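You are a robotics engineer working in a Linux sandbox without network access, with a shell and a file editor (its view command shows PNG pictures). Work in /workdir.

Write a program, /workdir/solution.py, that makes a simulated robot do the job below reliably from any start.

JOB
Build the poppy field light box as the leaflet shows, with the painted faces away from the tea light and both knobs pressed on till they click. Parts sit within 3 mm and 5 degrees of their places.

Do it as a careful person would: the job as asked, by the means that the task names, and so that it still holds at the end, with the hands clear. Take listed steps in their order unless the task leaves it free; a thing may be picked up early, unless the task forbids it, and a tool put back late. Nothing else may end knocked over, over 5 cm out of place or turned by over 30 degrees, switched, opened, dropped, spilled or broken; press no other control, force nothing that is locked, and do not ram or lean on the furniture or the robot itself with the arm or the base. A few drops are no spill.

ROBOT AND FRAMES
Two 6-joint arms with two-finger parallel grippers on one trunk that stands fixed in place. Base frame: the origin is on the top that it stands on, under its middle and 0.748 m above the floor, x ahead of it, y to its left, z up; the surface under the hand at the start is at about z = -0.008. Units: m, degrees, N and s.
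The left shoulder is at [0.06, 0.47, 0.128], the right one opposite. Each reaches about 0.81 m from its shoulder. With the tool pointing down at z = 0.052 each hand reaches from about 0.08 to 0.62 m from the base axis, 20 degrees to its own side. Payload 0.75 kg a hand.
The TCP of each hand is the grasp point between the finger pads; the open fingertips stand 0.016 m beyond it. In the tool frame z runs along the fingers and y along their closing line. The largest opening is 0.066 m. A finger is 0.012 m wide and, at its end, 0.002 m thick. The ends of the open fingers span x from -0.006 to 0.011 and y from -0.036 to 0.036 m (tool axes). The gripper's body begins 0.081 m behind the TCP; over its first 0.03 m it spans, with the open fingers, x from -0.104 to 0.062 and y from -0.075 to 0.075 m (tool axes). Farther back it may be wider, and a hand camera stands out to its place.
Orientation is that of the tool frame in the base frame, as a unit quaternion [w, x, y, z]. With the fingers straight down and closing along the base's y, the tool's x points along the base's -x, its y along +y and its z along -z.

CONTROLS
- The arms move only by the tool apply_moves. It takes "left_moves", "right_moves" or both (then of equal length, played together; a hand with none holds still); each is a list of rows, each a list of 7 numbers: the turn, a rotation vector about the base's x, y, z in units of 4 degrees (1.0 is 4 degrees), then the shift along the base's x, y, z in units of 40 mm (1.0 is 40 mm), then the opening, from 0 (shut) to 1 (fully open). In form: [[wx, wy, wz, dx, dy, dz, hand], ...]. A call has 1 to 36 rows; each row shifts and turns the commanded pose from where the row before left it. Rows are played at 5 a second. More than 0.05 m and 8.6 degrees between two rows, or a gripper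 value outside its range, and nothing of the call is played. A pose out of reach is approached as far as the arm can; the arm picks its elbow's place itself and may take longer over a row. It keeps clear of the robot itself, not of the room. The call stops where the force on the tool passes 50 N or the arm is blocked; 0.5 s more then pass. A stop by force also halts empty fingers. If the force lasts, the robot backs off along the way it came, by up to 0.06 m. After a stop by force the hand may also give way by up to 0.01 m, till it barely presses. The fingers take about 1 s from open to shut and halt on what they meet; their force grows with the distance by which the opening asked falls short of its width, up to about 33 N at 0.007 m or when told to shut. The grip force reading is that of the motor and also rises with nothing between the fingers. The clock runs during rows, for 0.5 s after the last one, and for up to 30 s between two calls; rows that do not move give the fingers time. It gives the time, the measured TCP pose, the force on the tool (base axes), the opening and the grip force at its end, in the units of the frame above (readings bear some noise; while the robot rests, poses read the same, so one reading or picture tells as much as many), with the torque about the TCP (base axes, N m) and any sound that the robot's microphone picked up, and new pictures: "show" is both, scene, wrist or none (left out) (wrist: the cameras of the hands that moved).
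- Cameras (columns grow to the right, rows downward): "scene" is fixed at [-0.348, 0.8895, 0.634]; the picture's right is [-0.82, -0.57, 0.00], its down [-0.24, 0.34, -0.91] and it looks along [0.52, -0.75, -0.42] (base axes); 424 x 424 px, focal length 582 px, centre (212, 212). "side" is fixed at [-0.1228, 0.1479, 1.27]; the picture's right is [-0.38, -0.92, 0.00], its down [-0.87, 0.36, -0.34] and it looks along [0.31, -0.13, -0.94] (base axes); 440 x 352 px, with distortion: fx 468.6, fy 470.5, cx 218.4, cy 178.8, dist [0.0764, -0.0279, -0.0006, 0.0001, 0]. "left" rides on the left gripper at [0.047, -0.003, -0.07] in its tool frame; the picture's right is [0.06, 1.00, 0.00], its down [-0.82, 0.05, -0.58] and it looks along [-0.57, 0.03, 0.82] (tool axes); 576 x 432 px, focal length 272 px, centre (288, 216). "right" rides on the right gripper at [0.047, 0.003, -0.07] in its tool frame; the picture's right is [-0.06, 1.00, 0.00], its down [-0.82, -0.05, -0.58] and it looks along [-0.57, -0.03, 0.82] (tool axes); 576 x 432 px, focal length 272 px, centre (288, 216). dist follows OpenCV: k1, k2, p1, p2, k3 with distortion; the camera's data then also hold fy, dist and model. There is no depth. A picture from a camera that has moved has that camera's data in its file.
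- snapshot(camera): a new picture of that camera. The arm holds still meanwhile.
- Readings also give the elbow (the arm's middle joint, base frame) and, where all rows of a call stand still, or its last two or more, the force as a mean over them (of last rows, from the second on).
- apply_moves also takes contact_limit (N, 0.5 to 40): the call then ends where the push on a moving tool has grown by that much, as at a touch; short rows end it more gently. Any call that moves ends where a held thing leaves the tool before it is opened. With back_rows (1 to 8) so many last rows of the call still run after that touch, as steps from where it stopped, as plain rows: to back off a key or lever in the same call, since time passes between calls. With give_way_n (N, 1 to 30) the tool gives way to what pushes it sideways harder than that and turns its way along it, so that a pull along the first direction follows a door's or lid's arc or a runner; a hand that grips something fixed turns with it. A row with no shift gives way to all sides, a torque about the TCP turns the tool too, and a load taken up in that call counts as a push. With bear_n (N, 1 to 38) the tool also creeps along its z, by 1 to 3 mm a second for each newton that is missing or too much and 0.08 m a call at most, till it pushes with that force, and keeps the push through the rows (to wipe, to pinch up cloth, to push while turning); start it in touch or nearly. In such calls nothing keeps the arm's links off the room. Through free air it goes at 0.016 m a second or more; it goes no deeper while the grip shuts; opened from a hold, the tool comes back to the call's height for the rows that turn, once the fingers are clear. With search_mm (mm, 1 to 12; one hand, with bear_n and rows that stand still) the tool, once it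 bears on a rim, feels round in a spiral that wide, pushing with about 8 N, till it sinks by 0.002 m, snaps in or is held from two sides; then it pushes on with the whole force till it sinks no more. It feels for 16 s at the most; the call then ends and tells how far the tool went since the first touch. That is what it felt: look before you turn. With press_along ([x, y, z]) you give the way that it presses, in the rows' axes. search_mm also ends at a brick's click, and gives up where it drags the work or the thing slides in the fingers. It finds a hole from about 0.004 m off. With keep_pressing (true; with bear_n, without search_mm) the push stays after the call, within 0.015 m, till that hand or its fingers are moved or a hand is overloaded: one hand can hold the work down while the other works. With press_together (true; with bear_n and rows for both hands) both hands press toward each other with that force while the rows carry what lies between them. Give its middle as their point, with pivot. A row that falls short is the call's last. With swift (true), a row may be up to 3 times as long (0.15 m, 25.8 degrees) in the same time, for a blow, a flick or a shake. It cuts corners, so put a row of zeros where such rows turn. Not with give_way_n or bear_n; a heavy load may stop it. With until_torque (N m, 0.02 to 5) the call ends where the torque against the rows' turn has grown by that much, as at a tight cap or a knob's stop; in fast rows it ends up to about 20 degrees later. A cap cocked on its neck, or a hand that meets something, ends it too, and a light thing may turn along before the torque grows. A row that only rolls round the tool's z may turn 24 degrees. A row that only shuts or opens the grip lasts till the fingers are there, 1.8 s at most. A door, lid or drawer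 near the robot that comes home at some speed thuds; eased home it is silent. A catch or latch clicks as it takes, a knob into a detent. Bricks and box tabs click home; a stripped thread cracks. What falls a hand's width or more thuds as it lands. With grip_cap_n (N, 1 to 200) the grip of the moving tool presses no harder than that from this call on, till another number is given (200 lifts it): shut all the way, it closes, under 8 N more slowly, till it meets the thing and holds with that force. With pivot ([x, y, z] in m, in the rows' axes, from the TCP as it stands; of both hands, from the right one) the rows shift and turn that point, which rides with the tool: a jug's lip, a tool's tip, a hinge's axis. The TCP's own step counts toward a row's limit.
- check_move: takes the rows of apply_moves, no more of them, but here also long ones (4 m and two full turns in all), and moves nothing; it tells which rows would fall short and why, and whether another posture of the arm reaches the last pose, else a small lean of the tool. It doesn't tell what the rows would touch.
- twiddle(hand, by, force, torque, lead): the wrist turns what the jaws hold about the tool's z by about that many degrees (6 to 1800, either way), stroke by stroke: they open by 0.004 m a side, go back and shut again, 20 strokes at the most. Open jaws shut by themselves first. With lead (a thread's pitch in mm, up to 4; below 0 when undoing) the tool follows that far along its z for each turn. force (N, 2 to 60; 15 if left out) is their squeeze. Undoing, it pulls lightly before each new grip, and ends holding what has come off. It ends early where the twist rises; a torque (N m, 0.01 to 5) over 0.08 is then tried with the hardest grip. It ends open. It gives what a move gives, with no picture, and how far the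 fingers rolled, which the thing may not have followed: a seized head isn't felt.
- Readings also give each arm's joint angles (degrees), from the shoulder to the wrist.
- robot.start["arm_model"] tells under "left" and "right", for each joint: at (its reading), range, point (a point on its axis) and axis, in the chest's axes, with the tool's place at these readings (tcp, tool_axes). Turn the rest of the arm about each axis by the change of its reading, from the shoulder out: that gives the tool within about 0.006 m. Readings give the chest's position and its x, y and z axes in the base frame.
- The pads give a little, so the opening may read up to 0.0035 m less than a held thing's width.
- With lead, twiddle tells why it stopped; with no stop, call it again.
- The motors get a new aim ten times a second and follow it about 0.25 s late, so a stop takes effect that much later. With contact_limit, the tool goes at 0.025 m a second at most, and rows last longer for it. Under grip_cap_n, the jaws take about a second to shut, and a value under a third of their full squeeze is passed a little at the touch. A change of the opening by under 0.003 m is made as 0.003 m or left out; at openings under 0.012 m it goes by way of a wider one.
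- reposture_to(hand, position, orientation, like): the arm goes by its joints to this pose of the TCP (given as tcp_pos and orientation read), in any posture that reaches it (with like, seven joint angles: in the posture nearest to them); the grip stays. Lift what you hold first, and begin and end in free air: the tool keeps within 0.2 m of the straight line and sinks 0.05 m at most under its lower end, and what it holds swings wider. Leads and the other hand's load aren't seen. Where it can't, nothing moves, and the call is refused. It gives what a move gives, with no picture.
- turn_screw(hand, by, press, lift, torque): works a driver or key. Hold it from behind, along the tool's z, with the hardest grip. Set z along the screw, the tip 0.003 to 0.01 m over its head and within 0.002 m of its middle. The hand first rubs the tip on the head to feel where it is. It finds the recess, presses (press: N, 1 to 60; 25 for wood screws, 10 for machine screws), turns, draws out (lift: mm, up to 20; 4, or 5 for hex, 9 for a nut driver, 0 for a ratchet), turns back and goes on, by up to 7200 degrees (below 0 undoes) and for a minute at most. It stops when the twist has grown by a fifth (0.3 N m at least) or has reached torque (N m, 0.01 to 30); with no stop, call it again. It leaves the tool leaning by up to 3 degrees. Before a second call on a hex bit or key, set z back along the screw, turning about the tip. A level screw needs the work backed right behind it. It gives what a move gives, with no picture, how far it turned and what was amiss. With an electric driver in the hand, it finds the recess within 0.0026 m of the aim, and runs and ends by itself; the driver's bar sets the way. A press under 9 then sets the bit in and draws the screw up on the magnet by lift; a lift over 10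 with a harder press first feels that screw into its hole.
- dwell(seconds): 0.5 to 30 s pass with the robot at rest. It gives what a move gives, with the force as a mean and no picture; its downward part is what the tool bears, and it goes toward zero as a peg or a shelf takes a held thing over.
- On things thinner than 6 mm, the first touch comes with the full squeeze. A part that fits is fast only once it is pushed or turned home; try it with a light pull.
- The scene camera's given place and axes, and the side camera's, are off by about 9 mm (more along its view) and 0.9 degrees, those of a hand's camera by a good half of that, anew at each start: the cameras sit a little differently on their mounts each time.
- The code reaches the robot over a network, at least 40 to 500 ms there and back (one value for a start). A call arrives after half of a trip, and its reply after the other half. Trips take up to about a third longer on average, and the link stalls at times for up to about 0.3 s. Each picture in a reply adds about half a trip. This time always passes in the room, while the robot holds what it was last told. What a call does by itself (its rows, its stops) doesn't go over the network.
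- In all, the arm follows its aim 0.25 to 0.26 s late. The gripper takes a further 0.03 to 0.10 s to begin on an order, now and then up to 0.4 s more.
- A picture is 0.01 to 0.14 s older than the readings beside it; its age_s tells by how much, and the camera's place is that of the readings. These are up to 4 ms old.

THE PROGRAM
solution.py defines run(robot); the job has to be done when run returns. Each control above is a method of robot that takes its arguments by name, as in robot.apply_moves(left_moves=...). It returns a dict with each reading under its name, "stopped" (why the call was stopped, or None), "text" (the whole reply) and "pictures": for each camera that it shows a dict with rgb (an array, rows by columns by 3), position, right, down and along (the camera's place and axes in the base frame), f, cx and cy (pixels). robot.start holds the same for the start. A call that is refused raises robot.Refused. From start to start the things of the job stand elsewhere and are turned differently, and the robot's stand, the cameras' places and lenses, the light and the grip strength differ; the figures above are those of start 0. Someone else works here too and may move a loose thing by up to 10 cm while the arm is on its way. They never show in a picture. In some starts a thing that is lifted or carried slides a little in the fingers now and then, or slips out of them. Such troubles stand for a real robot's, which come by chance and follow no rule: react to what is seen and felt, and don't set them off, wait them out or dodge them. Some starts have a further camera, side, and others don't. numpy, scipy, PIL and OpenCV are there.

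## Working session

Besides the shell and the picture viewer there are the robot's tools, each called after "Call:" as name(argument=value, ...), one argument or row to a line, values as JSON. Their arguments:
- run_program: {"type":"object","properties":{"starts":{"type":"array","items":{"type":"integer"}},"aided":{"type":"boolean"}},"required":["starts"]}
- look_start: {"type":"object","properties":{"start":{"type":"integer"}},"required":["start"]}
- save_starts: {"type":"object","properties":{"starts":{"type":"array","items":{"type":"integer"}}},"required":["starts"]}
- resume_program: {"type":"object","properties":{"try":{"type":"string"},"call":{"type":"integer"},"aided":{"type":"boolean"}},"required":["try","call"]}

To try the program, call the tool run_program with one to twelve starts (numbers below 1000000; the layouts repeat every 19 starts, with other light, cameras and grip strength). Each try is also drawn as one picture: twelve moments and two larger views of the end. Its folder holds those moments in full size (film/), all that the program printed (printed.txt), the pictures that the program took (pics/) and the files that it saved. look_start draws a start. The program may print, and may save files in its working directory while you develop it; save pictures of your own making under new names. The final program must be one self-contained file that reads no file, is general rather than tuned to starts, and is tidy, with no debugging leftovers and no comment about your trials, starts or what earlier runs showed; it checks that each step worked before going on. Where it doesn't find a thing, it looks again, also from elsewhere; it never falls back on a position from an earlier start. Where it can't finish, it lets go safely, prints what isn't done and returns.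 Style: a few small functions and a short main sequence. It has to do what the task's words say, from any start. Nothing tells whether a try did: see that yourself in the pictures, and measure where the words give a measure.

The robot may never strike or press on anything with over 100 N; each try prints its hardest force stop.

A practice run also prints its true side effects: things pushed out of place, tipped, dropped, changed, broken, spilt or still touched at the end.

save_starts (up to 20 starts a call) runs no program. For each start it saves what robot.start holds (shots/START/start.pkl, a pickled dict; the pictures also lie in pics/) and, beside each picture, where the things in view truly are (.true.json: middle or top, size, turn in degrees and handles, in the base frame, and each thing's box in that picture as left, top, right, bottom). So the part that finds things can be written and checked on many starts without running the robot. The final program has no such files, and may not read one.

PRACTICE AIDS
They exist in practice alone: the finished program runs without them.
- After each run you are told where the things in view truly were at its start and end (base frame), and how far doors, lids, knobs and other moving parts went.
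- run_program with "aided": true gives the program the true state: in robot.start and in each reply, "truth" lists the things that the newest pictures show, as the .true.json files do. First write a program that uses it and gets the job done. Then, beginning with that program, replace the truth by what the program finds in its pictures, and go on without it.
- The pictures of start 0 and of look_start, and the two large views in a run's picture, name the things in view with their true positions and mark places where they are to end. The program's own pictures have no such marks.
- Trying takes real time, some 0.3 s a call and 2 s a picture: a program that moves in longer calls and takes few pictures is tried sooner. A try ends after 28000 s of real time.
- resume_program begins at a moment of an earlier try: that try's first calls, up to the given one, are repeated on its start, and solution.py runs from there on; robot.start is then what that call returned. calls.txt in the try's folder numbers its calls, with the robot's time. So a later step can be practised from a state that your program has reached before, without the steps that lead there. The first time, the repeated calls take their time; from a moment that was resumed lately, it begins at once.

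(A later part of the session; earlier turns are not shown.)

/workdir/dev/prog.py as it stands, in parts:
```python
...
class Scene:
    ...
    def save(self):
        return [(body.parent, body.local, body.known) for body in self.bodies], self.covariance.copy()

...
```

```bash
cd /workdir; cat src/f_survey.py
```

```text
# ---------------------------------------------------------------- finding things

PAINTS = {'blue': (-0.22, -0.5), 'purple': (0.18, -0.47), 'yellow': (0.23, 0.78), 'red': (0.86, 0),
          'green': (-0.32, 0.31)}
BARE = 0.17, 0.26
LYING = shift(-12, 0, 8) @ turn(Y, 83.2)


class Kit(Scene):
    """The robot and the things of the job."""

    def __init__(self, robot):
        super().__init__()
        self.left, self.right = Arm(self, robot, 'left'), Arm(self, robot, 'right')
        self.base = Body(self, 'base', BASE)
        self.rack, self.leaflet = Body(self, 'panel rack', FULL_RACK), Body(self, 'leaflet', LEAFLET)
        self.light, self.roof = Body(self, 'tea light', LIGHT), Body(self, 'roof', ROOF)
        self.panels = [Body(self, 'panel', PANEL) for _ in SLOTS]
        self.walls = [Body(self, 'side wall', WALL) for _ in range(2)]
        self.knobs = [Body(self, 'knob', KNOB) for _ in range(2)]
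        self.worker, self.grasp, self.target = self.right, None, self.base

    def ground(self, point):
        """The height of what is under a point: a board, the fitted roof or the table."""
        tops = [(self.tray, (113, 128), FLOOR), (self.rack, (78, 88), RACK_TOP)]
        for body, size, top in [(self.roof, (92, 54), ROOF_TOP)] * (self.roof.parent is self.base) + tops:
            if body.known and (abs(self.table.pose_in(body) @ (*point, 1))[:2] < size).all():
                return top
        return 0


def guesses_for(kit, body, centre, size):
    """The ways in which a thing may stand or lie in a region. After a fumble, a slab may lean where it belongs."""
    yaws = {BASE: range(0, 360, 20), LEAFLET: [-90], TRAY: [-100, -80], FULL_RACK: [-100, -80],
            LIGHT: [0], KNOB: [0]}.get(body.shape, range(0, 180, 20))
    small = body.shape.skin is not None
    askew = body.fumbled or body.shape is WALL and any(other.fumbled for other in kit.bodies)
    if body.parent and not small:
        yaws = heading(body.local) + np.arange(-40, 41, 20)
    rests = [turn(Z, yaw) for yaw in yaws]
    if body.shape is KNOB:
        rests += [turn(Z, yaw) @ LYING for yaw in range(0, 360, 30)]
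    guesses = [(*place, spread(1.5, 1.5)) for place in body.places.values()]
    if askew and body.shape in (PANEL, WALL):
        guesses += [(parent, local @ shift(z=9) @ turn(X, lean), spread((4, 1.5, 3), (4, 6, 4)))
                    for parent, local in body.places.values() for lean in range(-30, 31, 10)]
    return guesses + [(kit.table, shift(*place[:2], kit.ground(place) * small) @ rest,
                       spread((9 * askew, 9 * askew, 9), (35, 35, 3 * askew), inv(rest) @ shift(z=rest[2, 3])))
                      for place in region(centre, size, 110) for rest in rests if body.shape is not PANEL]


def region(centre, size, step):
    return grid(*[(c - s / 2, c + s / 2) for c, s in zip(centre, np.ones(2) * size)], (0, 0), step)


def resting(body, degrees, mm):
    """The uncertainty of a thing that may have been pushed along the table. A fumbled part may also lie askew."""
    tilt, lift = degrees * body.fumbled, mm * body.fumbled
    return spread((tilt, tilt, degrees), (mm, mm, lift), inv(body.pose()) @ shift(*body.middle()))


def lay(kit, part):
    """Sets a loose part on what is under it, so that it goes along when that is moved."""
    if 'seat' in part.places and norm((part.pose_in(kit.base) - part.places['seat'][1])[:3, 3]) < 12:
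        part.hang(kit.base, part.pose_in(kit.base), spread(1.5, 2))
        return
    pose = part.pose_in(kit.table)
    skin = carry(pose, part.shape.skin)
    foot = skin[skin[:, 2] < skin[:, 2].min() + 1.5].mean(0)
    ground = kit.ground(foot)
    lift = ground - min((0, FLOOR, RACK_TOP, ROOF_TOP), key=lambda level: abs(level - foot[2]))
    under = kit.tray if ground == FLOOR else kit.table
    part.hang(under, kit.table.pose_in(under) @ shift(z=lift) @ pose, resting(part, 3, 2 + abs(lift) / 2))


def spot(kit, body, view, centre, size):
    """Searches one picture for a thing. The base has to match best, since panels can pass for its grooves."""
    saved, need = kit.save(), body.shape.need + (0.13 if body is kit.base else 0.07)
    found = locate(body, [view], guesses_for(kit, body, centre, size), need)
    if found and body in kit.loose():
        lay(kit, body)
        found = locate(body, [view])
    if not found:
        kit.restore(saved)
    return found


def track(kit, view, bodies):
    """Refits those of the things that the picture shows well. One that is not where it was counts as a change."""
    for body in bodies:
        if body in kit.loose():
            body.loosen(resting(body, 2, 1))
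        shown = body.known and len(view.edges_of(body)) / body.shape.enough
        if shown > 0.6 and not locate(body, [view], need=0.56) and shown > 1.3:
            body.known = body not in kit.loose()
            kit.changes += body.known
            spot(kit, body, view, body.middle()[:2], 110)


def find(kit, arm, bodies, centre, size, looks=4):
    """Looks over a region, from a new side each time, till all these things are found."""
    cover, reach = region(centre, np.add(size, 100), 25) + (0, 0, 10), ((260, 380), (45, 85))
    if bodies == [kit.leaflet]:
        cover, reach = carry(shift(*centre) @ turn(Z, -90), LEAFLET.edges[:, :3] * 1.15), ((330, 450), (15, 50))
    fresh = np.ones(len(cover))
    for _ in range(looks):
        view = look(arm, cover.mean(0), lambda view: 12 * fresh @ view.sees(cover) / fresh.sum(), *reach)
        fresh[view.sees(cover)] *= 0.4
        track(kit, view, [kit.base, kit.tray, kit.rack, *kit.loose()])
        for body in bodies:
            if not body.known:
                spot(kit, body, view, centre, size)
        if all(body.known for body in bodies):
            return True
    return False


def study(kit, arm, bodies):
    """One more picture, from where it tells most about these things and about the arm itself."""
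    track(kit, look(arm, bodies[0].middle(), lambda view: information(view, bodies)), bodies)


def paint_costs(samples):
    """How unlike each paint each face is, under the colour cast that fits best; 9 where it is bare or unseen.

    Colours are compared by their log ratios of red to green and of green to blue.
    """
    tints = np.array([np.median(-np.diff(np.log(np.add(colours, 15))), 0) if len(colours) > 4 else (9, 9)
                      for colours in samples])
    casts = region((0, 0), 0.6, 0.05)[:, :2]
    misses = norm(tints[:, None] - casts[:, None, None] - [*PAINTS.values(), BARE], axis=3)
    misses = misses[np.argmin(misses.min(2).clip(0, 0.4).sum(1) + norm(casts, axis=1))]
    return np.where(misses[:, :5] < np.minimum(misses[:, 5:], 0.5), misses[:, :5], 9).reshape(5, 2, 5)


def name_panels(kit):
    """Tells the panels apart by the paint on their top bars, and turns each one's -y to its painted face."""
    faces = {(panel, side): [] for panel in kit.panels for side in (-1, 1)}

    def shown(view, panel, side):
        bar = carry(panel.pose(), np.array([(x, 2.2 * side, 95.5) for x in range(-50, 51, 5)]))
        return bar[view.sees(bar) & (unit(view.camera.pose()[:3, 3] - bar) @ panel.pose()[:3, 1] * side > 0.3)]

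    def merit(view):
        return sum(min(len(shown(view, *face)), 12) / (6 + len(colours)) * (1 if face[0] in unsure else 0.05)
                   for face, colours in faces.items())

    unsure = kit.panels
    for _ in range(7):
        view = look(kit.left, kit.rack.pose()[:3, 3] + (0, 0, 80), merit, (190, 290), (25, 60))
        track(kit, view, [kit.rack, kit.base])
        for panel in kit.panels:
            locate(panel, [view])
        for face, colours in faces.items():
            x, y = np.round(view.pixels(carry(inv(view.camera.pose()), shown(view, *face)))).astype(int).T
            colours += list(view.rgb[y, x])
        costs = paint_costs(faces.values())
        rows, paints = linear_sum_assignment(costs.min(1))
        unsure = list(itertools.compress(kit.panels, costs.min(1)[rows, paints] > 1))
        if not unsure:
            for panel, paint, cost in zip(kit.panels, paints, costs):
                panel.name = list(PAINTS)[paint] + ' panel'
                panel.hang(kit.rack, panel.local @ turn(Z, 180 * cost[:, paint].argmin()), spread(0.3, 0.3))
                panel.remember(kit.rack, panel.local)
            kit.panels = [kit.panels[i] for i in np.argsort(paints)]
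            return
    raise Trouble('the panels could not be told apart')


def calibrate(kit):
    """Finds the big things and views them from several sides. False if one of them did not stay put meanwhile."""
    changes = kit.changes
    for arm, bodies, centre, size, studies in (
            (kit.right, [kit.base], (240, 0), (110, 0), [[kit.base]]),
            (kit.right, [kit.tray], (290, -240), (100, 0), []),
            (kit.right, [*kit.walls, kit.roof], (290, -210), 110, [[kit.tray, kit.base]] * 2 + [[kit.base]]),
            (kit.left, [kit.rack], (280, 220), (100, 0), [[kit.rack, kit.base]] * 2 + [[kit.base]]),
            (kit.right, [kit.leaflet], (440, 0), (70, 0), [[kit.base, kit.leaflet]])):
        park(arm.other())
        if not (find(kit, arm, bodies, centre, size) or find(kit, arm, bodies, centre, np.add(size, 110))):
            return False
        for group in studies:
            study(kit, arm, group)
        if kit.changes > changes:
            return False
    return True


def survey(kit):
    """Finds everything, calibrating both arms on the way."""
    kit.unseen = [[block((60, 520), (-420, 420), (0, 135)), block((400, 700), (-300, 300), (0, 270)),
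                   block((550, 1500), (-900, 900), (0, 1500))]]
    for arm in kit.arms:
        arm.anchor(arm.q + (0, -8, 4, 0, 4, 0))
        park(arm)
    blank = kit.save()
    for _ in range(6):
        if calibrate(kit):
            break
        kit.restore(blank)
    else:
        raise Trouble('the base, the boards and the leaflet were not all found')
    kit.rack.shape = RACK
    for panel, y in zip(kit.panels, SLOTS):
        panel.hang(kit.rack, shift(0, y, FLOOR), spread(0.3, 0.3))
        panel.known = True
    find(kit, kit.right, [kit.roof, *kit.walls, kit.light, *kit.knobs], kit.tray.local[:2, 3], 110)
    park(kit.right)
    name_panels(kit)
    park(kit.left)
    kit.unseen = []
```

```bash
cd /workdir; cat src/d_vision.py; cat src/b_scene.py
```

```text
# ---------------------------------------------------------------- vision

SURPRISE = 45


class View:
    """A picture of a hand camera, with maps of its edges and colours."""

    def __init__(self, arm, picture):
        self.arm, self.camera, self.focal, self.q = arm, arm.camera, picture['f'], arm.q
        self.centre = np.array([picture['cx'], picture['cy']]) - 0.5
        self.rgb = np.float32(picture['rgb'])
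        self.size = np.array(self.rgb.shape[1::-1])
        self.cache = {}

    def vivid(self):
        """The same view with its colours brought out and its shadows toned down."""
        view, grey = copy.copy(self), self.rgb.mean(2, keepdims=True)
        view.rgb = np.maximum(0, 50 + grey / 2 + 3 * (self.rgb - grey))
        view.cache = {'brown': self.colour_map('brown')}
        return view

    def pixels(self, points):
        return points[..., :2] / np.maximum(points[..., 2:], 1) * self.focal + self.centre

    def edge_maps(self, blur):
        """For eight directions, how strongly an edge across that direction stands out."""
        if blur not in self.cache:
            soft = cv2.GaussianBlur(np.sqrt(self.rgb + 8) * 20, (0, 0), 0.8)
            gx, gy = cv2.Sobel(soft, -1, 1, 0) / 8, cv2.Sobel(soft, -1, 0, 1) / 8
            xx, xy, yy = (gx * gx).sum(2), (gx * gy).sum(2), (gy * gy).sum(2)
            maps = []
            for angle in np.arange(8) * np.pi / 8:
                c, s = np.float32([np.cos(angle), np.sin(angle)])
                power = xx * c * c + 2 * xy * c * s + yy * s * s
                edge = power / (power + 30) * (power / (xx + yy + 0.01)) ** 5
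                maps.append(cv2.GaussianBlur(cv2.dilate(edge, np.ones((int(blur) * 2 - 1,) * 2)), (0, 0), blur * 0.7))
            self.cache[blur] = np.array(maps) - 0.7 * cv2.blur(np.mean(maps, 0), (25, 25))
        return self.cache[blur]

    def colour_map(self, colour):
        if colour not in self.cache:
            r, g, b = cv2.split(cv2.GaussianBlur(self.rgb, (0, 0), 1) + 5)
            warm, red = (r - b) / (r + b), (r - g) / (r + g)
            red -= np.median(np.r_[0, red[(g > 50) & (abs(warm - 0.05) < 0.17) & (abs(red) < 0.12)]])
            test = {'wood': np.minimum((warm - 0.1) / 0.08, (r - 55) / 25),
                    'brown': np.min([(0.13 - abs(red - 0.18)) / 0.05, (warm - 0.02) / 0.05, (145 - g) / 35], 0),
                    'white': np.minimum((0.17 - abs(warm)) / 0.06, (g - 85) / 50)}[colour]
            self.cache[colour] = np.clip(test, 0, 1)
        return self.cache[colour]

    def lookup(self, maps, pixels, *layer):
        x, y = np.moveaxis(np.clip(pixels + 0.5, 0, self.size - 1).astype(int), -1, 0)
        return maps[(*layer, y, x)] * ((pixels > 0) & (pixels < self.size - 1)).all(-1)

    def inside(self, points):
        pixels = self.pixels(points)
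        return (points[:, 2] > 25) & (pixels > 5).all(1) & (pixels < self.size - 6).all(1)

    def sees(self, points, without=()):
        camera = self.camera.pose()
        seen = self.inside(carry(inv(camera), points))
        seen[seen] = ~hidden(points[seen], camera[:3, 3], screens(self.arm.scene, without))
        return seen

    def edges_of(self, body):
        rows = body.shape.outline(self.camera.pose_in(body)[:3, 3])
        return rows[self.sees(carry(body.pose(), rows[:, :3]))]

    def paint_of(self, body):
        """Points that should show the body's colour, and points around a knob that should not, with their weights."""
        core, middle = body.shape.core[self.sees(carry(body.pose(), body.shape.core), [body])], body.shape.middle
        halo = middle + 1.35 * (self.edges_of(body)[::2, :3] - middle) if body.shape is KNOB else core[:0]
        counts = [len(core), len(halo)]
        return np.vstack([core, halo]), np.repeat((1, -1) / np.maximum(counts, 1), counts)

    def slopes(self, seen, rows):
        """Pixels and normals of edge samples, and their shift along the normal for each twist of the body."""
        points = carry(seen, rows[:, :3])
        pixels = self.pixels(points)
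        normals = unit(self.pixels(points + 0.1 * rows[:, 3:] @ seen[:3, :3].T) - pixels)[:, ::-1] * (-1, 1)
        pull = np.c_[normals, -(normals * points[:, :2]).sum(1) / points[:, 2]] * self.focal / points[:, 2:]
        pull = pull @ seen[:3, :3]
        return pixels, normals, np.c_[np.cross(rows[:, :3], pull), pull]

    def twists(self, body):
        """From the filter's errors to the body's twist against this camera, in the body's frame."""
        return adjoint(inv(body.pose())) @ (body.jacobian() - self.camera.jacobian())

    def nearest_edges(self, pixels, normals, reach):
        """How far along each normal the picture has an edge, and how strong it is."""
        steps = np.arange(-reach - 1, reach + 1.01, 0.25)
        along = normals[:, ::-1] * (-1, 1)
        places = pixels[:, None, None] + steps[:, None, None] * normals[:, None, None]
        places = np.float32(places + np.array([-1.5, -0.5, 0.5, 1.5])[:, None] * along[:, None, None])
        strips = cv2.remap(self.rgb, places.reshape(len(pixels), -1, 2), None, cv2.INTER_CUBIC,
                           borderMode=cv2.BORDER_REPLICATE).reshape(len(pixels), len(steps), 4, 3)
        profile, slant = strips.mean(2), (strips[:, :, 2:] - strips[:, :, :2]).mean(2) / 2
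        rise = norm(profile[:, 5:] - profile[:, :-5], axis=2) / 1.25
        steps, level = (steps[5:] + steps[:-5]) / 2, np.sqrt(profile[:, 2:-3].mean(2).clip(0) / 100 + 0.15)
        before, peak, after = rise[:, :-2], rise[:, 1:-1], rise[:, 2:]
        sharp = (peak > after) & (peak >= before) & (peak > 2 * norm(slant[:, 3:-4], axis=2))
        strength = sharp * peak / level[:, 1:-1]
        best = (np.minimum(strength, 25) * np.exp(-(steps[1:-1] / reach) ** 2 * 1.5)).argmax(1)
        a, b, c, strength = (v[np.arange(len(best)), best] for v in (before, peak, after, strength))
        return steps[best + 1] + 0.125 * np.clip((a - c) / (a - 2 * b + c - 1e-6), -1, 1), strength


def screens(scene, without=()):
    return np.concatenate([scene.solids(without), *(arm.solids() for arm in scene.arms)])


def snap(arm):
    """Takes a picture. What the filter has learnt of the arms' local error fades as they move."""
    scene = arm.scene
    for each in scene.arms:
        keep, slot = np.exp(-norm(each.q - each.looked_from) / 60), each.tool.slot
        scene.covariance[slot] *= keep
        scene.covariance[:, slot] *= keep
        each.tool.loosen((1 - keep ** 2) * WOBBLE)
        each.tool.local, each.looked_from = pose_of(keep * twist_of(each.tool.local)), each.q
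    reply = arm.robot.snapshot(camera=arm.side)
    scene.listen(reply)
    return View(arm, reply['pictures'][arm.side])


def information(view, bodies):
    """How much a picture from the camera's present place would tell about the bodies."""
    rows = [view.slopes(body.pose_in(view.camera), view.edges_of(body))[2] @ view.twists(body) for body in bodies]
    rows = np.vstack([slopes / max(1, len(slopes) / 100) ** 0.25 for slopes in rows])
    return np.linalg.slogdet(np.eye(rows.shape[1]) + rows.T @ rows @ view.arm.scene.covariance)[1]


def rough_fits(body, views, colour):
    """Samples the filter's uncertainty and climbs on the edge maps. Returns the two best (score, correction)."""
    covariance, parts = body.scene.covariance, []
    for view in views:
        rows = view.edges_of(body)
        if len(rows) > 5:
            rows, seen = rows[::len(rows) // 130 + 1], body.pose_in(view.camera)
            _, normals, slopes = view.slopes(seen, rows)
            parts.append((view, seen, rows[:, :3], normals, slopes, view.twists(body), view.paint_of(body)))
    if not parts:
        return []
    values, vectors = np.linalg.eigh(covariance)
    root = vectors * np.sqrt(values.clip(0))
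    moves = np.vstack([slopes @ twists @ root for *_, slopes, twists, _ in parts])
    pixels, axes = np.linalg.svd(moves / np.sqrt(len(moves)), full_matrices=False)[1:]
    axes, pixels = root @ axes[pixels > 0.15].T, pixels[pixels > 0.15]
    astray = body in body.scene.loose() or body.fumbled and body.shape is PANEL
    taken = body.scene.solids([body, body.scene.tray]) if astray else []

    def score(samples, blur):
        total = -0.006 * (samples ** 2).sum(1)
        for view, seen, points, normals, _, twists, (paint, shares) in parts:
            poses = seen @ pose_of(samples @ (twists @ axes).T)
            layer = np.round(np.arctan2(normals[:, 1], normals[:, 0]) * 8 / np.pi).astype(int) % 8
            value = view.lookup(view.edge_maps(blur), view.pixels(carry(poses, points)), layer).mean(1)
            if colour and len(paint):
                value += 0.3 * (view.lookup(view.colour_map(colour), view.pixels(carry(poses, paint))) @ shares - 1)
            if len(taken):
                value -= distance(carry(view.camera.pose() @ poses, body.shape.middle[None]), taken)[:, 0] < 6
            total += value * len(points) / len(moves)
        return total

    count = int(np.clip(10 * np.prod(np.maximum(1, pixels / 1.2)), 60, 6000))
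    samples = 1.2 * RNG.standard_normal((count, len(pixels)))
    samples[0] = 0
    values = np.concatenate([score(chunk, 3) for chunk in np.array_split(samples, len(samples) // 2000 + 1)])
    for keep, step, blur in (60, 4, 3), (40, 2.5, 3), (30, 2, 2), (20, 1.5, 2), (12, 1, 1), (8, 0.7, 1), (6, 0.4, 1):
        samples = samples[np.argsort(-values)[:keep]]
        jitter = RNG.standard_normal((len(samples), 14, len(pixels))) * np.minimum(0.6, 0.7 * step / pixels)
        jitter[:, 0] = 0
        trials = samples[:, None] + jitter
        values = score(np.concatenate(trials), blur).reshape(len(samples), -1)
        samples, values = trials[np.arange(len(samples)), values.argmax(1)], values.max(1)
    best = []
    for i in np.argsort(-values):
        if all(norm((samples[i] - samples[j]) * pixels) > 1.5 for j in best):
            best.append(i)
    return [(values[i], axes @ samples[i]) for i in best[:2]]


def fine_fit(body, views, colour, error):
    """An iterated filter update from a rough correction. Returns how well the body then matches, 0 to 1."""
    scene = body.scene
    scene.correct(error)
    prior, one = scene.covariance, np.eye(len(error))
    for reach in (3, 2, 2, 1.5):
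        slopes, gaps, weights = [], [], []
        for view in views:
            rows = view.edges_of(body)
            if len(rows):
                pixels, normals, slope = view.slopes(body.pose_in(view.camera), rows)
                gap, strength = view.nearest_edges(pixels, normals, reach)
                slopes.append(slope @ view.twists(body))
                gaps.append(gap)
                weights.append(np.clip((strength - 3) / 12, 0, 1) / (0.3 + (0.35 * norm(slope[:, 3:], axis=1)) ** 2))
        if sum(map(len, gaps)) < 8:
            return 0
        slopes, gaps, weights, before = np.vstack(slopes), np.concatenate(gaps), np.concatenate(weights), error
        for _ in range(4):
            misses = gaps - slopes @ (error - before)
            weighted = slopes.T * weights / (1 + (misses / (0.3 * reach)) ** 2) / max(1, len(gaps) / 100) ** 0.5
            gain = prior @ inv(one + weighted @ slopes @ prior)
            error = gain @ weighted @ (gaps + slopes @ before)
        scene.correct(error - before)
    scene.covariance = (gain + gain.T) / 2
    match = np.mean((weights > 0) / (1 + (misses / 0.9) ** 4))
    for view in views * bool(colour):
        paint, shares = view.paint_of(body)
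        hits = view.lookup(view.colour_map(colour), view.pixels(carry(body.pose_in(view.camera), paint)))
        match *= np.clip(hits @ shares / 0.5, 0, 1) if (shares > 0).sum() > 3 else 0.8
    surprise = error @ weighted @ (gaps - slopes @ (error - before))
    return match * SURPRISE / max(surprise, SURPRISE)


def locate(body, views, guesses=(), need=None):
    """Fits a body where it is expected, or else around each guess (parent, pose, covariance). True if it is there."""
    scene = body.scene
    saved, fits = scene.save(), []
    if body.shape is KNOB and (guesses or body in scene.loose()):
        views = [view.vivid() for view in views]
    for guess in guesses or [None]:
        body.known = True
        if guess:
            body.hang(*guess)
        colour = (guess or body in scene.loose()) and body.shape.colour
        fits += [(value, colour, error, scene.save()) for value, error in rough_fits(body, views, colour)]
    best, body.match = saved, 0
    fits.sort(key=lambda fit: -fit[0])
    for value, colour, error, state in fits[:4]:
        if value > fits[0][0] - 0.08:
            scene.restore(state)
            match = fine_fit(body, views, colour, error)
            if guesses:
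                match *= min(1, len(views[0].edges_of(body)) / body.shape.enough)
            if match > body.match:
                best, body.match = scene.save(), match
    found = body.match > (need or body.shape.need)
    scene.restore(best if found else saved)
    return found


# ---------------------------------------------------------------- what is known of the room

class Body:
    """A frame that hangs on a parent frame. Its error is six numbers of the scene's filter."""

    def __init__(self, scene, name, shape=None, parent=None, local=np.eye(4), covariance=None):
        self.scene, self.name, self.shape, self.known = scene, name, shape, shape is None
        self.places, self.fumbled = {}, False
        self.slot = slice(6 * len(scene.bodies), 6 * len(scene.bodies) + 6)
        scene.bodies.append(self)
        scene.covariance = np.pad(scene.covariance, (0, 6))
        self.hang(parent, local, np.zeros((6, 6)) if covariance is None else covariance)

    def hang(self, parent, local, covariance):
        self.parent, self.local = parent, local
        self.scene.covariance[self.slot] = self.scene.covariance[:, self.slot] = 0
        self.scene.covariance[self.slot, self.slot] = covariance

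    def remember(self, parent, local):
        """Notes a place at which to look for it first."""
        self.places['seat' if parent.shape is BASE else 'home'] = parent, local

    def loosen(self, covariance):
        self.scene.covariance[self.slot, self.slot] += covariance

    def correct(self, error):
        self.local = self.local @ pose_of(error)

    def pose(self):
        return self.parent.pose() @ self.local if self.parent else self.local

    def middle(self):
        return carry(self.pose(), self.shape.middle[None])[0]

    def pose_in(self, other):
        return inv(other.pose()) @ self.pose()

    def jacobian(self):
        """From the filter's errors to this frame's twist in the room."""
        rows = self.parent.jacobian() if self.parent else np.zeros((6, len(self.scene.covariance)))
        rows[:, self.slot] += adjoint(self.pose())
        return rows


class Scene:
    def __init__(self):
        self.bodies, self.arms, self.covariance, self.unseen = [], [], np.zeros((0, 0)), []
        self.part, self.clicked, self.changes = None, set(), 0
        self.table = Body(self, 'table', None, None, shift(z=-6), spread(0, (0, 0, 5)))
        self.tray = Body(self, 'parts board', TRAY)

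    def listen(self, reply):
        """A click is put down to the part that is being worked on."""
        if re.search('heard:.*(snap|click)', reply['text']) and self.part and self.part.shape is KNOB:
            self.clicked.add(self.part)

    def things(self):
        return [body for body in self.bodies if body.shape and body.known]

    def loose(self):
        """The parts that are known to lie about."""
        return [body for body in self.things()
                if body.shape.skin is not None and body.parent in (self.table, self.tray)]

    def solids(self, without=()):
        planes = [body.shape.solids @ inv(body.pose()) for body in self.things() if body not in without]
        return np.concatenate([np.empty((0, 10, 4)), *planes])

    def correct(self, error):
        for body in self.bodies:
            body.correct(error[body.slot])

    def save(self):
        return [(body.parent, body.local, body.known) for body in self.bodies], self.covariance.copy()

    def restore(self, saved):
        for body, state in zip(self.bodies, saved[0]):
            body.parent, body.local, body.known = state
        self.covariance = saved[1].copy()


def hidden(points, eye, solids, skin=0.4):
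    """Whether the ray from the eye to each point passes through a solid."""
    start = solids @ np.r_[eye, 1] + skin
    rate = solids[..., :3] @ (points - eye).T + 1e-9
    cut = -start[..., None] / rate
    enter, leave = np.where(rate < 0, cut, 0).max(1), np.where(rate > 0, cut, 1).min(1)
    return (np.maximum(enter, 0) < np.minimum(leave, 1)).any(0)


def distance(points, solids):
    """From each point to the nearest solid (a lower bound near its corners)."""
    gaps = points.reshape(-1, 3) @ solids[..., :3].reshape(-1, 3).T + solids[..., 3].ravel()
    return gaps.reshape(*points.shape[:-1], -1, 10).max(-1).min(-1)
```

```bash
cd /workdir; cat dev/wrap.py; cat dev/dbg.py; python3 -c "
from PIL import Image
import glob
fs=sorted(glob.glob('runs/053_start305030/pics/*_right.png'))
print(len(fs))
W=Image.new('RGB',(1920,1440))
for i,f in enumerate(fs[:36]):
    im=Image.open(f); im.thumbnail((320,240)); W.paste(im,((i%6)*320,(i//6)*240))
W.save('dev/m.png')"
```

```text
"""dev wrapper: logs calls and the state at each picture"""
import sys,time,pickle,traceback,importlib,os
sys.path.insert(0,'/workdir/dev')
import numpy as np, prog, dbg
from prog import *
T0=time.time(); C0=time.process_time()
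class Log:
    def __init__(s,robot): s._r=robot; s.start=robot.start; s.Refused=robot.Refused; s.n=0; s.clock=0; s.pics=0
    def __getattr__(s,name):
        if name.startswith('_'): raise AttributeError(name)
        f=getattr(s._r,name)
        def g(**kw):
            o=f(**kw); s.n+=1; s.clock=o.get('clock',s.clock); s.pics+=name=='snapshot'
            extra=[l for l in o['text'].split('\n') if l and not l.startswith(('left_','right_','left joints','right joints','clock','chest','hardest','stops so','head pan'))] if name!='snapshot' else []
            if extra: out('   !',s.n,extra)
            if name=='snapshot': watch_truth(o)
            if s.n>1300: raise RuntimeError('too long')
            CALLS.append((s.n,name,kw,{k:v for k,v in o.items() if k!='pictures'})); return o
        return g
CALLS=[]; R=None; F=None; EV=[0]
def out(*a,show=False):
    print(*a,file=F,flush=True)
    if show: print(*a)
class Pk(pickle.Pickler):
    def persistent_id(s,o):
        if isinstance(o,Log): return 'robot'
        if isinstance(o,Shape): return next(k for k,v in vars(prog).items() if v is o)
class Un(pickle.Unpickler):
    robot=None
    def persistent_load(s,k): return s.robot if k=='robot' else getattr(prog,k)
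def dump(fn,o):
    with open(fn,'wb') as f: Pk(f).dump(o)
def load(fn,robot=None):
    u=Un(open(fn,'rb')); u.robot=robot; return u.load()
prog.View.__getstate__=lambda s:{**s.__dict__,'cache':{},'rgb':s.rgb.astype(np.uint8)}
prog.View.__setstate__=lambda s,d:s.__dict__.update(d,rgb=np.float32(d['rgb']))
prog.Body.fumbled=False
def hook(name,after=None,before=None):
    f=getattr(prog,name)
    def g(*a,**k):
        x=before(*a,**k) if before else None
        r=f(*a,**k)
        if after: after(r,x,*a,**k)
        return r
    setattr(prog,name,g)
def b_locate(body,views,guesses=(),*a,**k):
    EV[0]+=1; dump(f'ev{EV[0]:03d}.pkl',(body,views,guesses,a,k)); return time.process_time()
def a_locate(r,t,body,views,guesses=None,*a,**k):
    out(f'  ev{EV[0]:03d} c{R.n}','+'.join(v.arm.side[0] for v in views),'G%d'%len(guesses) if guesses else '','ok ' if r else 'BAD',dbg.say(body,body.parent),'on',body.parent and body.parent.name,'n',[len(v.edges_of(body)) for v in views],f'S{getattr(body,"surprise",0):.0f} {time.process_time()-t:.1f}s')
def setup(robot):
    global R,F
    R=Log(robot); F=open('dev.txt','w')
    hook('locate',a_locate,b_locate)
    hook('settle',lambda r,n,*a,**k: out(f'  settle {r:.2f} in {R.n-n}'),lambda *a,**k:R.n)
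    hook('travel',lambda r,x,arm,goal,*a,**k: out(f'  travel c{R.n}',arm.side,arm.q.round(0),'err',(arm.q-goal).round(1)))
    ini=Trouble.__init__
    Trouble.__init__=lambda s,m:(out('  TROUBLE',R.n,m),ini(s,m))[0]
    return R
def finish():
    pickle.dump(CALLS,open('calls.pkl','wb')); out(f'calls {R.n} pics {R.pics} sim {R.clock:.0f} real {time.time()-T0:.0f} cpu {time.process_time()-C0:.0f}',show=True)
SEEN={}
def watch_truth(o):
    ts=o.get('truth') or []
    for t in ts:
        c=np.array(t['centre'])*1000; old=SEEN.setdefault(t['name'],[]); two=any(k in t['name'] for k in('knob','side wall'))
        if any(norm(c-p)<1.6 for p in old): continue
        held=KIT and KIT[0].part and KIT[0].worker.load and KEY.get(KIT[0].part.name,'#') in t['name']
        if held: continue
        if len(old)>two: out(f'  MOVED c{R.n}',t['name'][:14],(c-min(old,key=lambda p:norm(c-p))).round(0),'at',c.round(0),'yaw',t.get('yaw'),'tilt',t.get('tilt'))
        if two: old.append(c)
        else: old[:]=[c]
KIT=[]
KEY={'base':'grooved','tea light':'tea light','roof':'roof','side wall':'side wall','knob':'knob','blue panel':'blue sky','purple panel':'purple hill','yellow panel':'wheat','red panel':'poppy p','green panel':'grass'}
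def verdict(kit):
    ts=R.snapshot(camera='scene').get('truth') or []
    try: ts=ts+(R.snapshot(camera='side').get('truth') or [])
    except Exception: pass
    b=[t for t in ts if 'grooved' in t['name']]
    if not b: return
    B=shift(*np.array(b[0]['centre'])*1000-(0,0,63))@turn(Z,b[0]['yaw']); s=''
    for part,seat in steps(kit):
        want=carry(seat,part.shape.middle[None])[0]+(0,0,9*(part is kit.roof))
        c=[(carry(inv(B),np.array([t['centre']])*1000)[0]-want,t) for t in ts if KEY.get(part.name,'#') in t['name']]
        if not c: s+=part.name[:2]+'? '; continue
        d,t=min(c,key=lambda c:norm(c[0])); s+=f"{part.name[:2]}{norm(d):.1f}"+(f"/{t['tilt']:.0f}" if t['tilt']>0.9 else '')+' '; out('  VERDICT',part.name,d.round(1),t['yaw']-b[0]['yaw'],t['tilt'])
    out('RESULT',s,'clicks',len(kit.clicked),show=True)
def main(robot):
    import json
    cfg=json.load(open('/workdir/dev/cfg.json'))
    R=setup(robot)
    def lo(r,x,arm,part,place,tol=None):
        d=inv(place)@part.pose(); out(f' lower c{R.n} z{(inv(arm.scene.base.pose())@place)[2,3]:.1f} err',d[:3,3].round(1),np.degrees(twist_of(d)[:3]).round(1))
    hook('lower',lambda r,n,*a:(lo(r,n,*a),out(f' NUDGE {R.n-n} {r}') if R.n-n>1 else 0),lambda *a:R.n); hook('align',lo)
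    hook('touch',lambda r,x,kit,part,pose: out(' TOUCH',part.name))
    hook('offset',lambda r,x,part,place: out(f' OFFSET c{R.n} {part.name} aside {r[0]:.1f} above {r[1]:.1f}'))
    hook('press',lambda r,x,kit,part: out(f' PRESS {R.n-x-1} {part in kit.clicked}'),lambda *a:R.n)
    hook('enter',lambda r,x,*a: r or out(' RETRY'))
    def pl(r,x,kit,part,seat):
        arm,par,p=r; out(f'PLAN c{R.n}',part.name,arm.side,'tilt %.0f/%.0f'%tuple(np.degrees(np.arccos(-.99999*(q@kit.grasp)[2,2])) for q in (part.pose(),par.pose()@p)),par.name,p[:3,3].round())
    hook('plan',pl)
    def me(r,x,kit,arm,part,*a,**k):
        out(f' measure c{R.n} in base',part.pose_in(kit.base)[:3,3].round(1),'in tool',part.local[:3,3].round(1))
        ts=CALLS[-1][3].get('truth') or []; g=lambda b:[min(c,key=lambda c:norm(c-b.middle()))-b.middle() for c in [[np.array(t['centre'])*1000 for t in ts if KEY[b.name] in t['name']]] if c]
        if g(part) and g(kit.base): out(' BIAS',part.name.split()[-1],int(bool(k)),*((g(part)[0]-g(kit.base)[0])@kit.base.pose()[:3,:3]).round(1))
    hook('measure',me)
    sq=Arm.squeeze
    def squeeze(s,grip,**k):
        sq(s,grip,**k); out(f' squeeze c{R.n} {grip:.0f} -> {s.opening:.1f} F',CALLS[-1][3][s.side+'_finger_force'])
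    Arm.squeeze=squeeze
    if cfg.get('slip'):
        rng=np.random.default_rng(int(abs(robot.start['left_tcp_pos'][0])*1e4)+cfg.get('seed',0)); due={}; snd=Arm.send
        def send(s,aims,grip,**k):
            p=s.load
            if p and grip==0 and len(aims)>3 and p.name.split()[-1] in cfg['slip']:
                if p not in due: due[p]=rng.integers(2,8) if rng.random()<cfg['slip'][p.name.split()[-1]] else -1
                due[p]-=1
                if due[p]==0:
                    snd(s,aims[:rng.integers(1,len(aims))],grip,**k); out(f'SLIP c{R.n}',p.name,'in base',p.pose_in(KIT[0].base)[:3,3].round())
                    snd(s,[s.aim]*3,s.opening+7); snd(s,[s.aim]*3,0); raise Trouble('injected slip')
            snd(s,aims,grip,**k)
        Arm.send=send
    kit=None
    try:
        if cfg.get('state'):
            kit,done,start=load(cfg['state'],R); now=R.start; R.start=start; R.n=int(cfg['state'].split('state')[-1][:-4]); KIT.append(kit)
            if cfg.get('foreign'):
                for a in kit.arms: a.read(now); a.grip=a.opening; a.anchor(a.q+(0,-2,0,0,0,0))
        else:
            kit=Kit(R); done=0; KIT.append(kit)
            prog.survey(kit)
            for b in kit.things(): out(dbg.say(b))
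            for a in kit.arms: out(a.local,a.drift)
            kit.todo=list(steps(kit))
            if cfg.get('stretch'):
                a=kit.right; travel(a,np.array([70,35,40,0,100,0.]))
                d=unit(a.links(a.q)[4][:3,3]-a.root[:3,3]); a.call('apply_moves',right_moves=[[0,0,0,*(d/4).tolist(),1.]]*6); a.aim=a.q; a.drift=np.zeros(6)
                out('STRETCH',a.q.round(1)); park(a); out('STRETCH',a.q.round(1))
        for i in range(done,cfg.get('upto',99)):
            dump(f'state{R.n}.pkl',(kit,i,R.start))
            if i>=len(kit.todo): break
            out(f'STEP {i} c{R.n}',kit.todo[i][0].name)
            if i==8: prog.straighten(kit); out('LEANS',[round((inv(p.places['seat'][1])@p.local@(0,0,100,1))[1]) for p in kit.panels])
            prog.install(kit,*kit.todo[i])
        kit.light.loosen(spread(6,2)); out(f'RECHECK c{R.n}'); prog.install(kit,*kit.todo[0])
        out('END')
    except Exception: out(traceback.format_exc()); print(traceback.format_exc()[-200:])
    try:
        if 'upto' not in cfg: prog.withdraw(kit)
        verdict(kit)
    except Exception: out(traceback.format_exc()); print(traceback.format_exc()[-200:])
    finish()
import numpy as np, cv2, pickle
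import prog
from prog import *
np.set_printoptions(linewidth=200,suppress=True,precision=2)
def overlay(view,bodies=None,sc=2,crop=None,gamma=1):
    sc_=sc; im=(255*(view.rgb/255)**gamma).astype(np.uint8)[:,:,::-1]; im=cv2.resize(im,None,fx=sc,fy=sc,interpolation=cv2.INTER_CUBIC)
    scene=view.arm.scene
    for b in bodies or scene.things():
        rows=view.edges_of(b)
        if not len(rows): continue
        u,n,_=view.slopes(b.pose_in(view.camera),rows); gap,st=view.nearest_edges(u,n,1.5)
        for p,g,s in zip(u,gap,st):
            col=(0,255,0) if s>3 and abs(g)<.8 else (0,0,255) if s>3 else (255,0,255)
            cv2.circle(im,tuple(np.round((p+.5)*sc*16-8).astype(int)),int(11+3*sc),col,-1,cv2.LINE_AA,4)
    if crop is not None:
        c=view.pixels(carry(crop[0].pose_in(view.camera),crop[0].shape.middle[None]))[0].clip(0,view.size); h=int(crop[1]*sc)
        im=np.pad(im,((h,h),(h,h),(0,0))); x,y=(c*sc).astype(int); im=im[y:y+2*h,x:x+2*h]
    return im[::-1,::-1].copy()
def montage(ims,fn='m.png',cols=3,sc=1):
    H=max(i.shape[0] for i in ims); W=max(i.shape[1] for i in ims); ims=[np.pad(i,((0,H-i.shape[0]),(0,W-i.shape[1]),(0,0))) for i in ims]
    while len(ims)%cols: ims.append(ims[0]*0)
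    im=np.vstack([np.hstack(ims[i:i+cols]) for i in range(0,len(ims),cols)])
    cv2.imwrite(fn,im if sc==1 else cv2.resize(im,None,fx=sc,fy=sc,interpolation=cv2.INTER_AREA))
def say(b,ref=None):
    T=b.pose() if ref is None else b.pose_in(ref); return f"{b.name} {T[:3,3].round(1)} yaw {heading(T):.1f} tilt {np.degrees(np.arccos(min(1,T[2,2]))):.1f} match {getattr(b,'match',0):.2f}"
49
```

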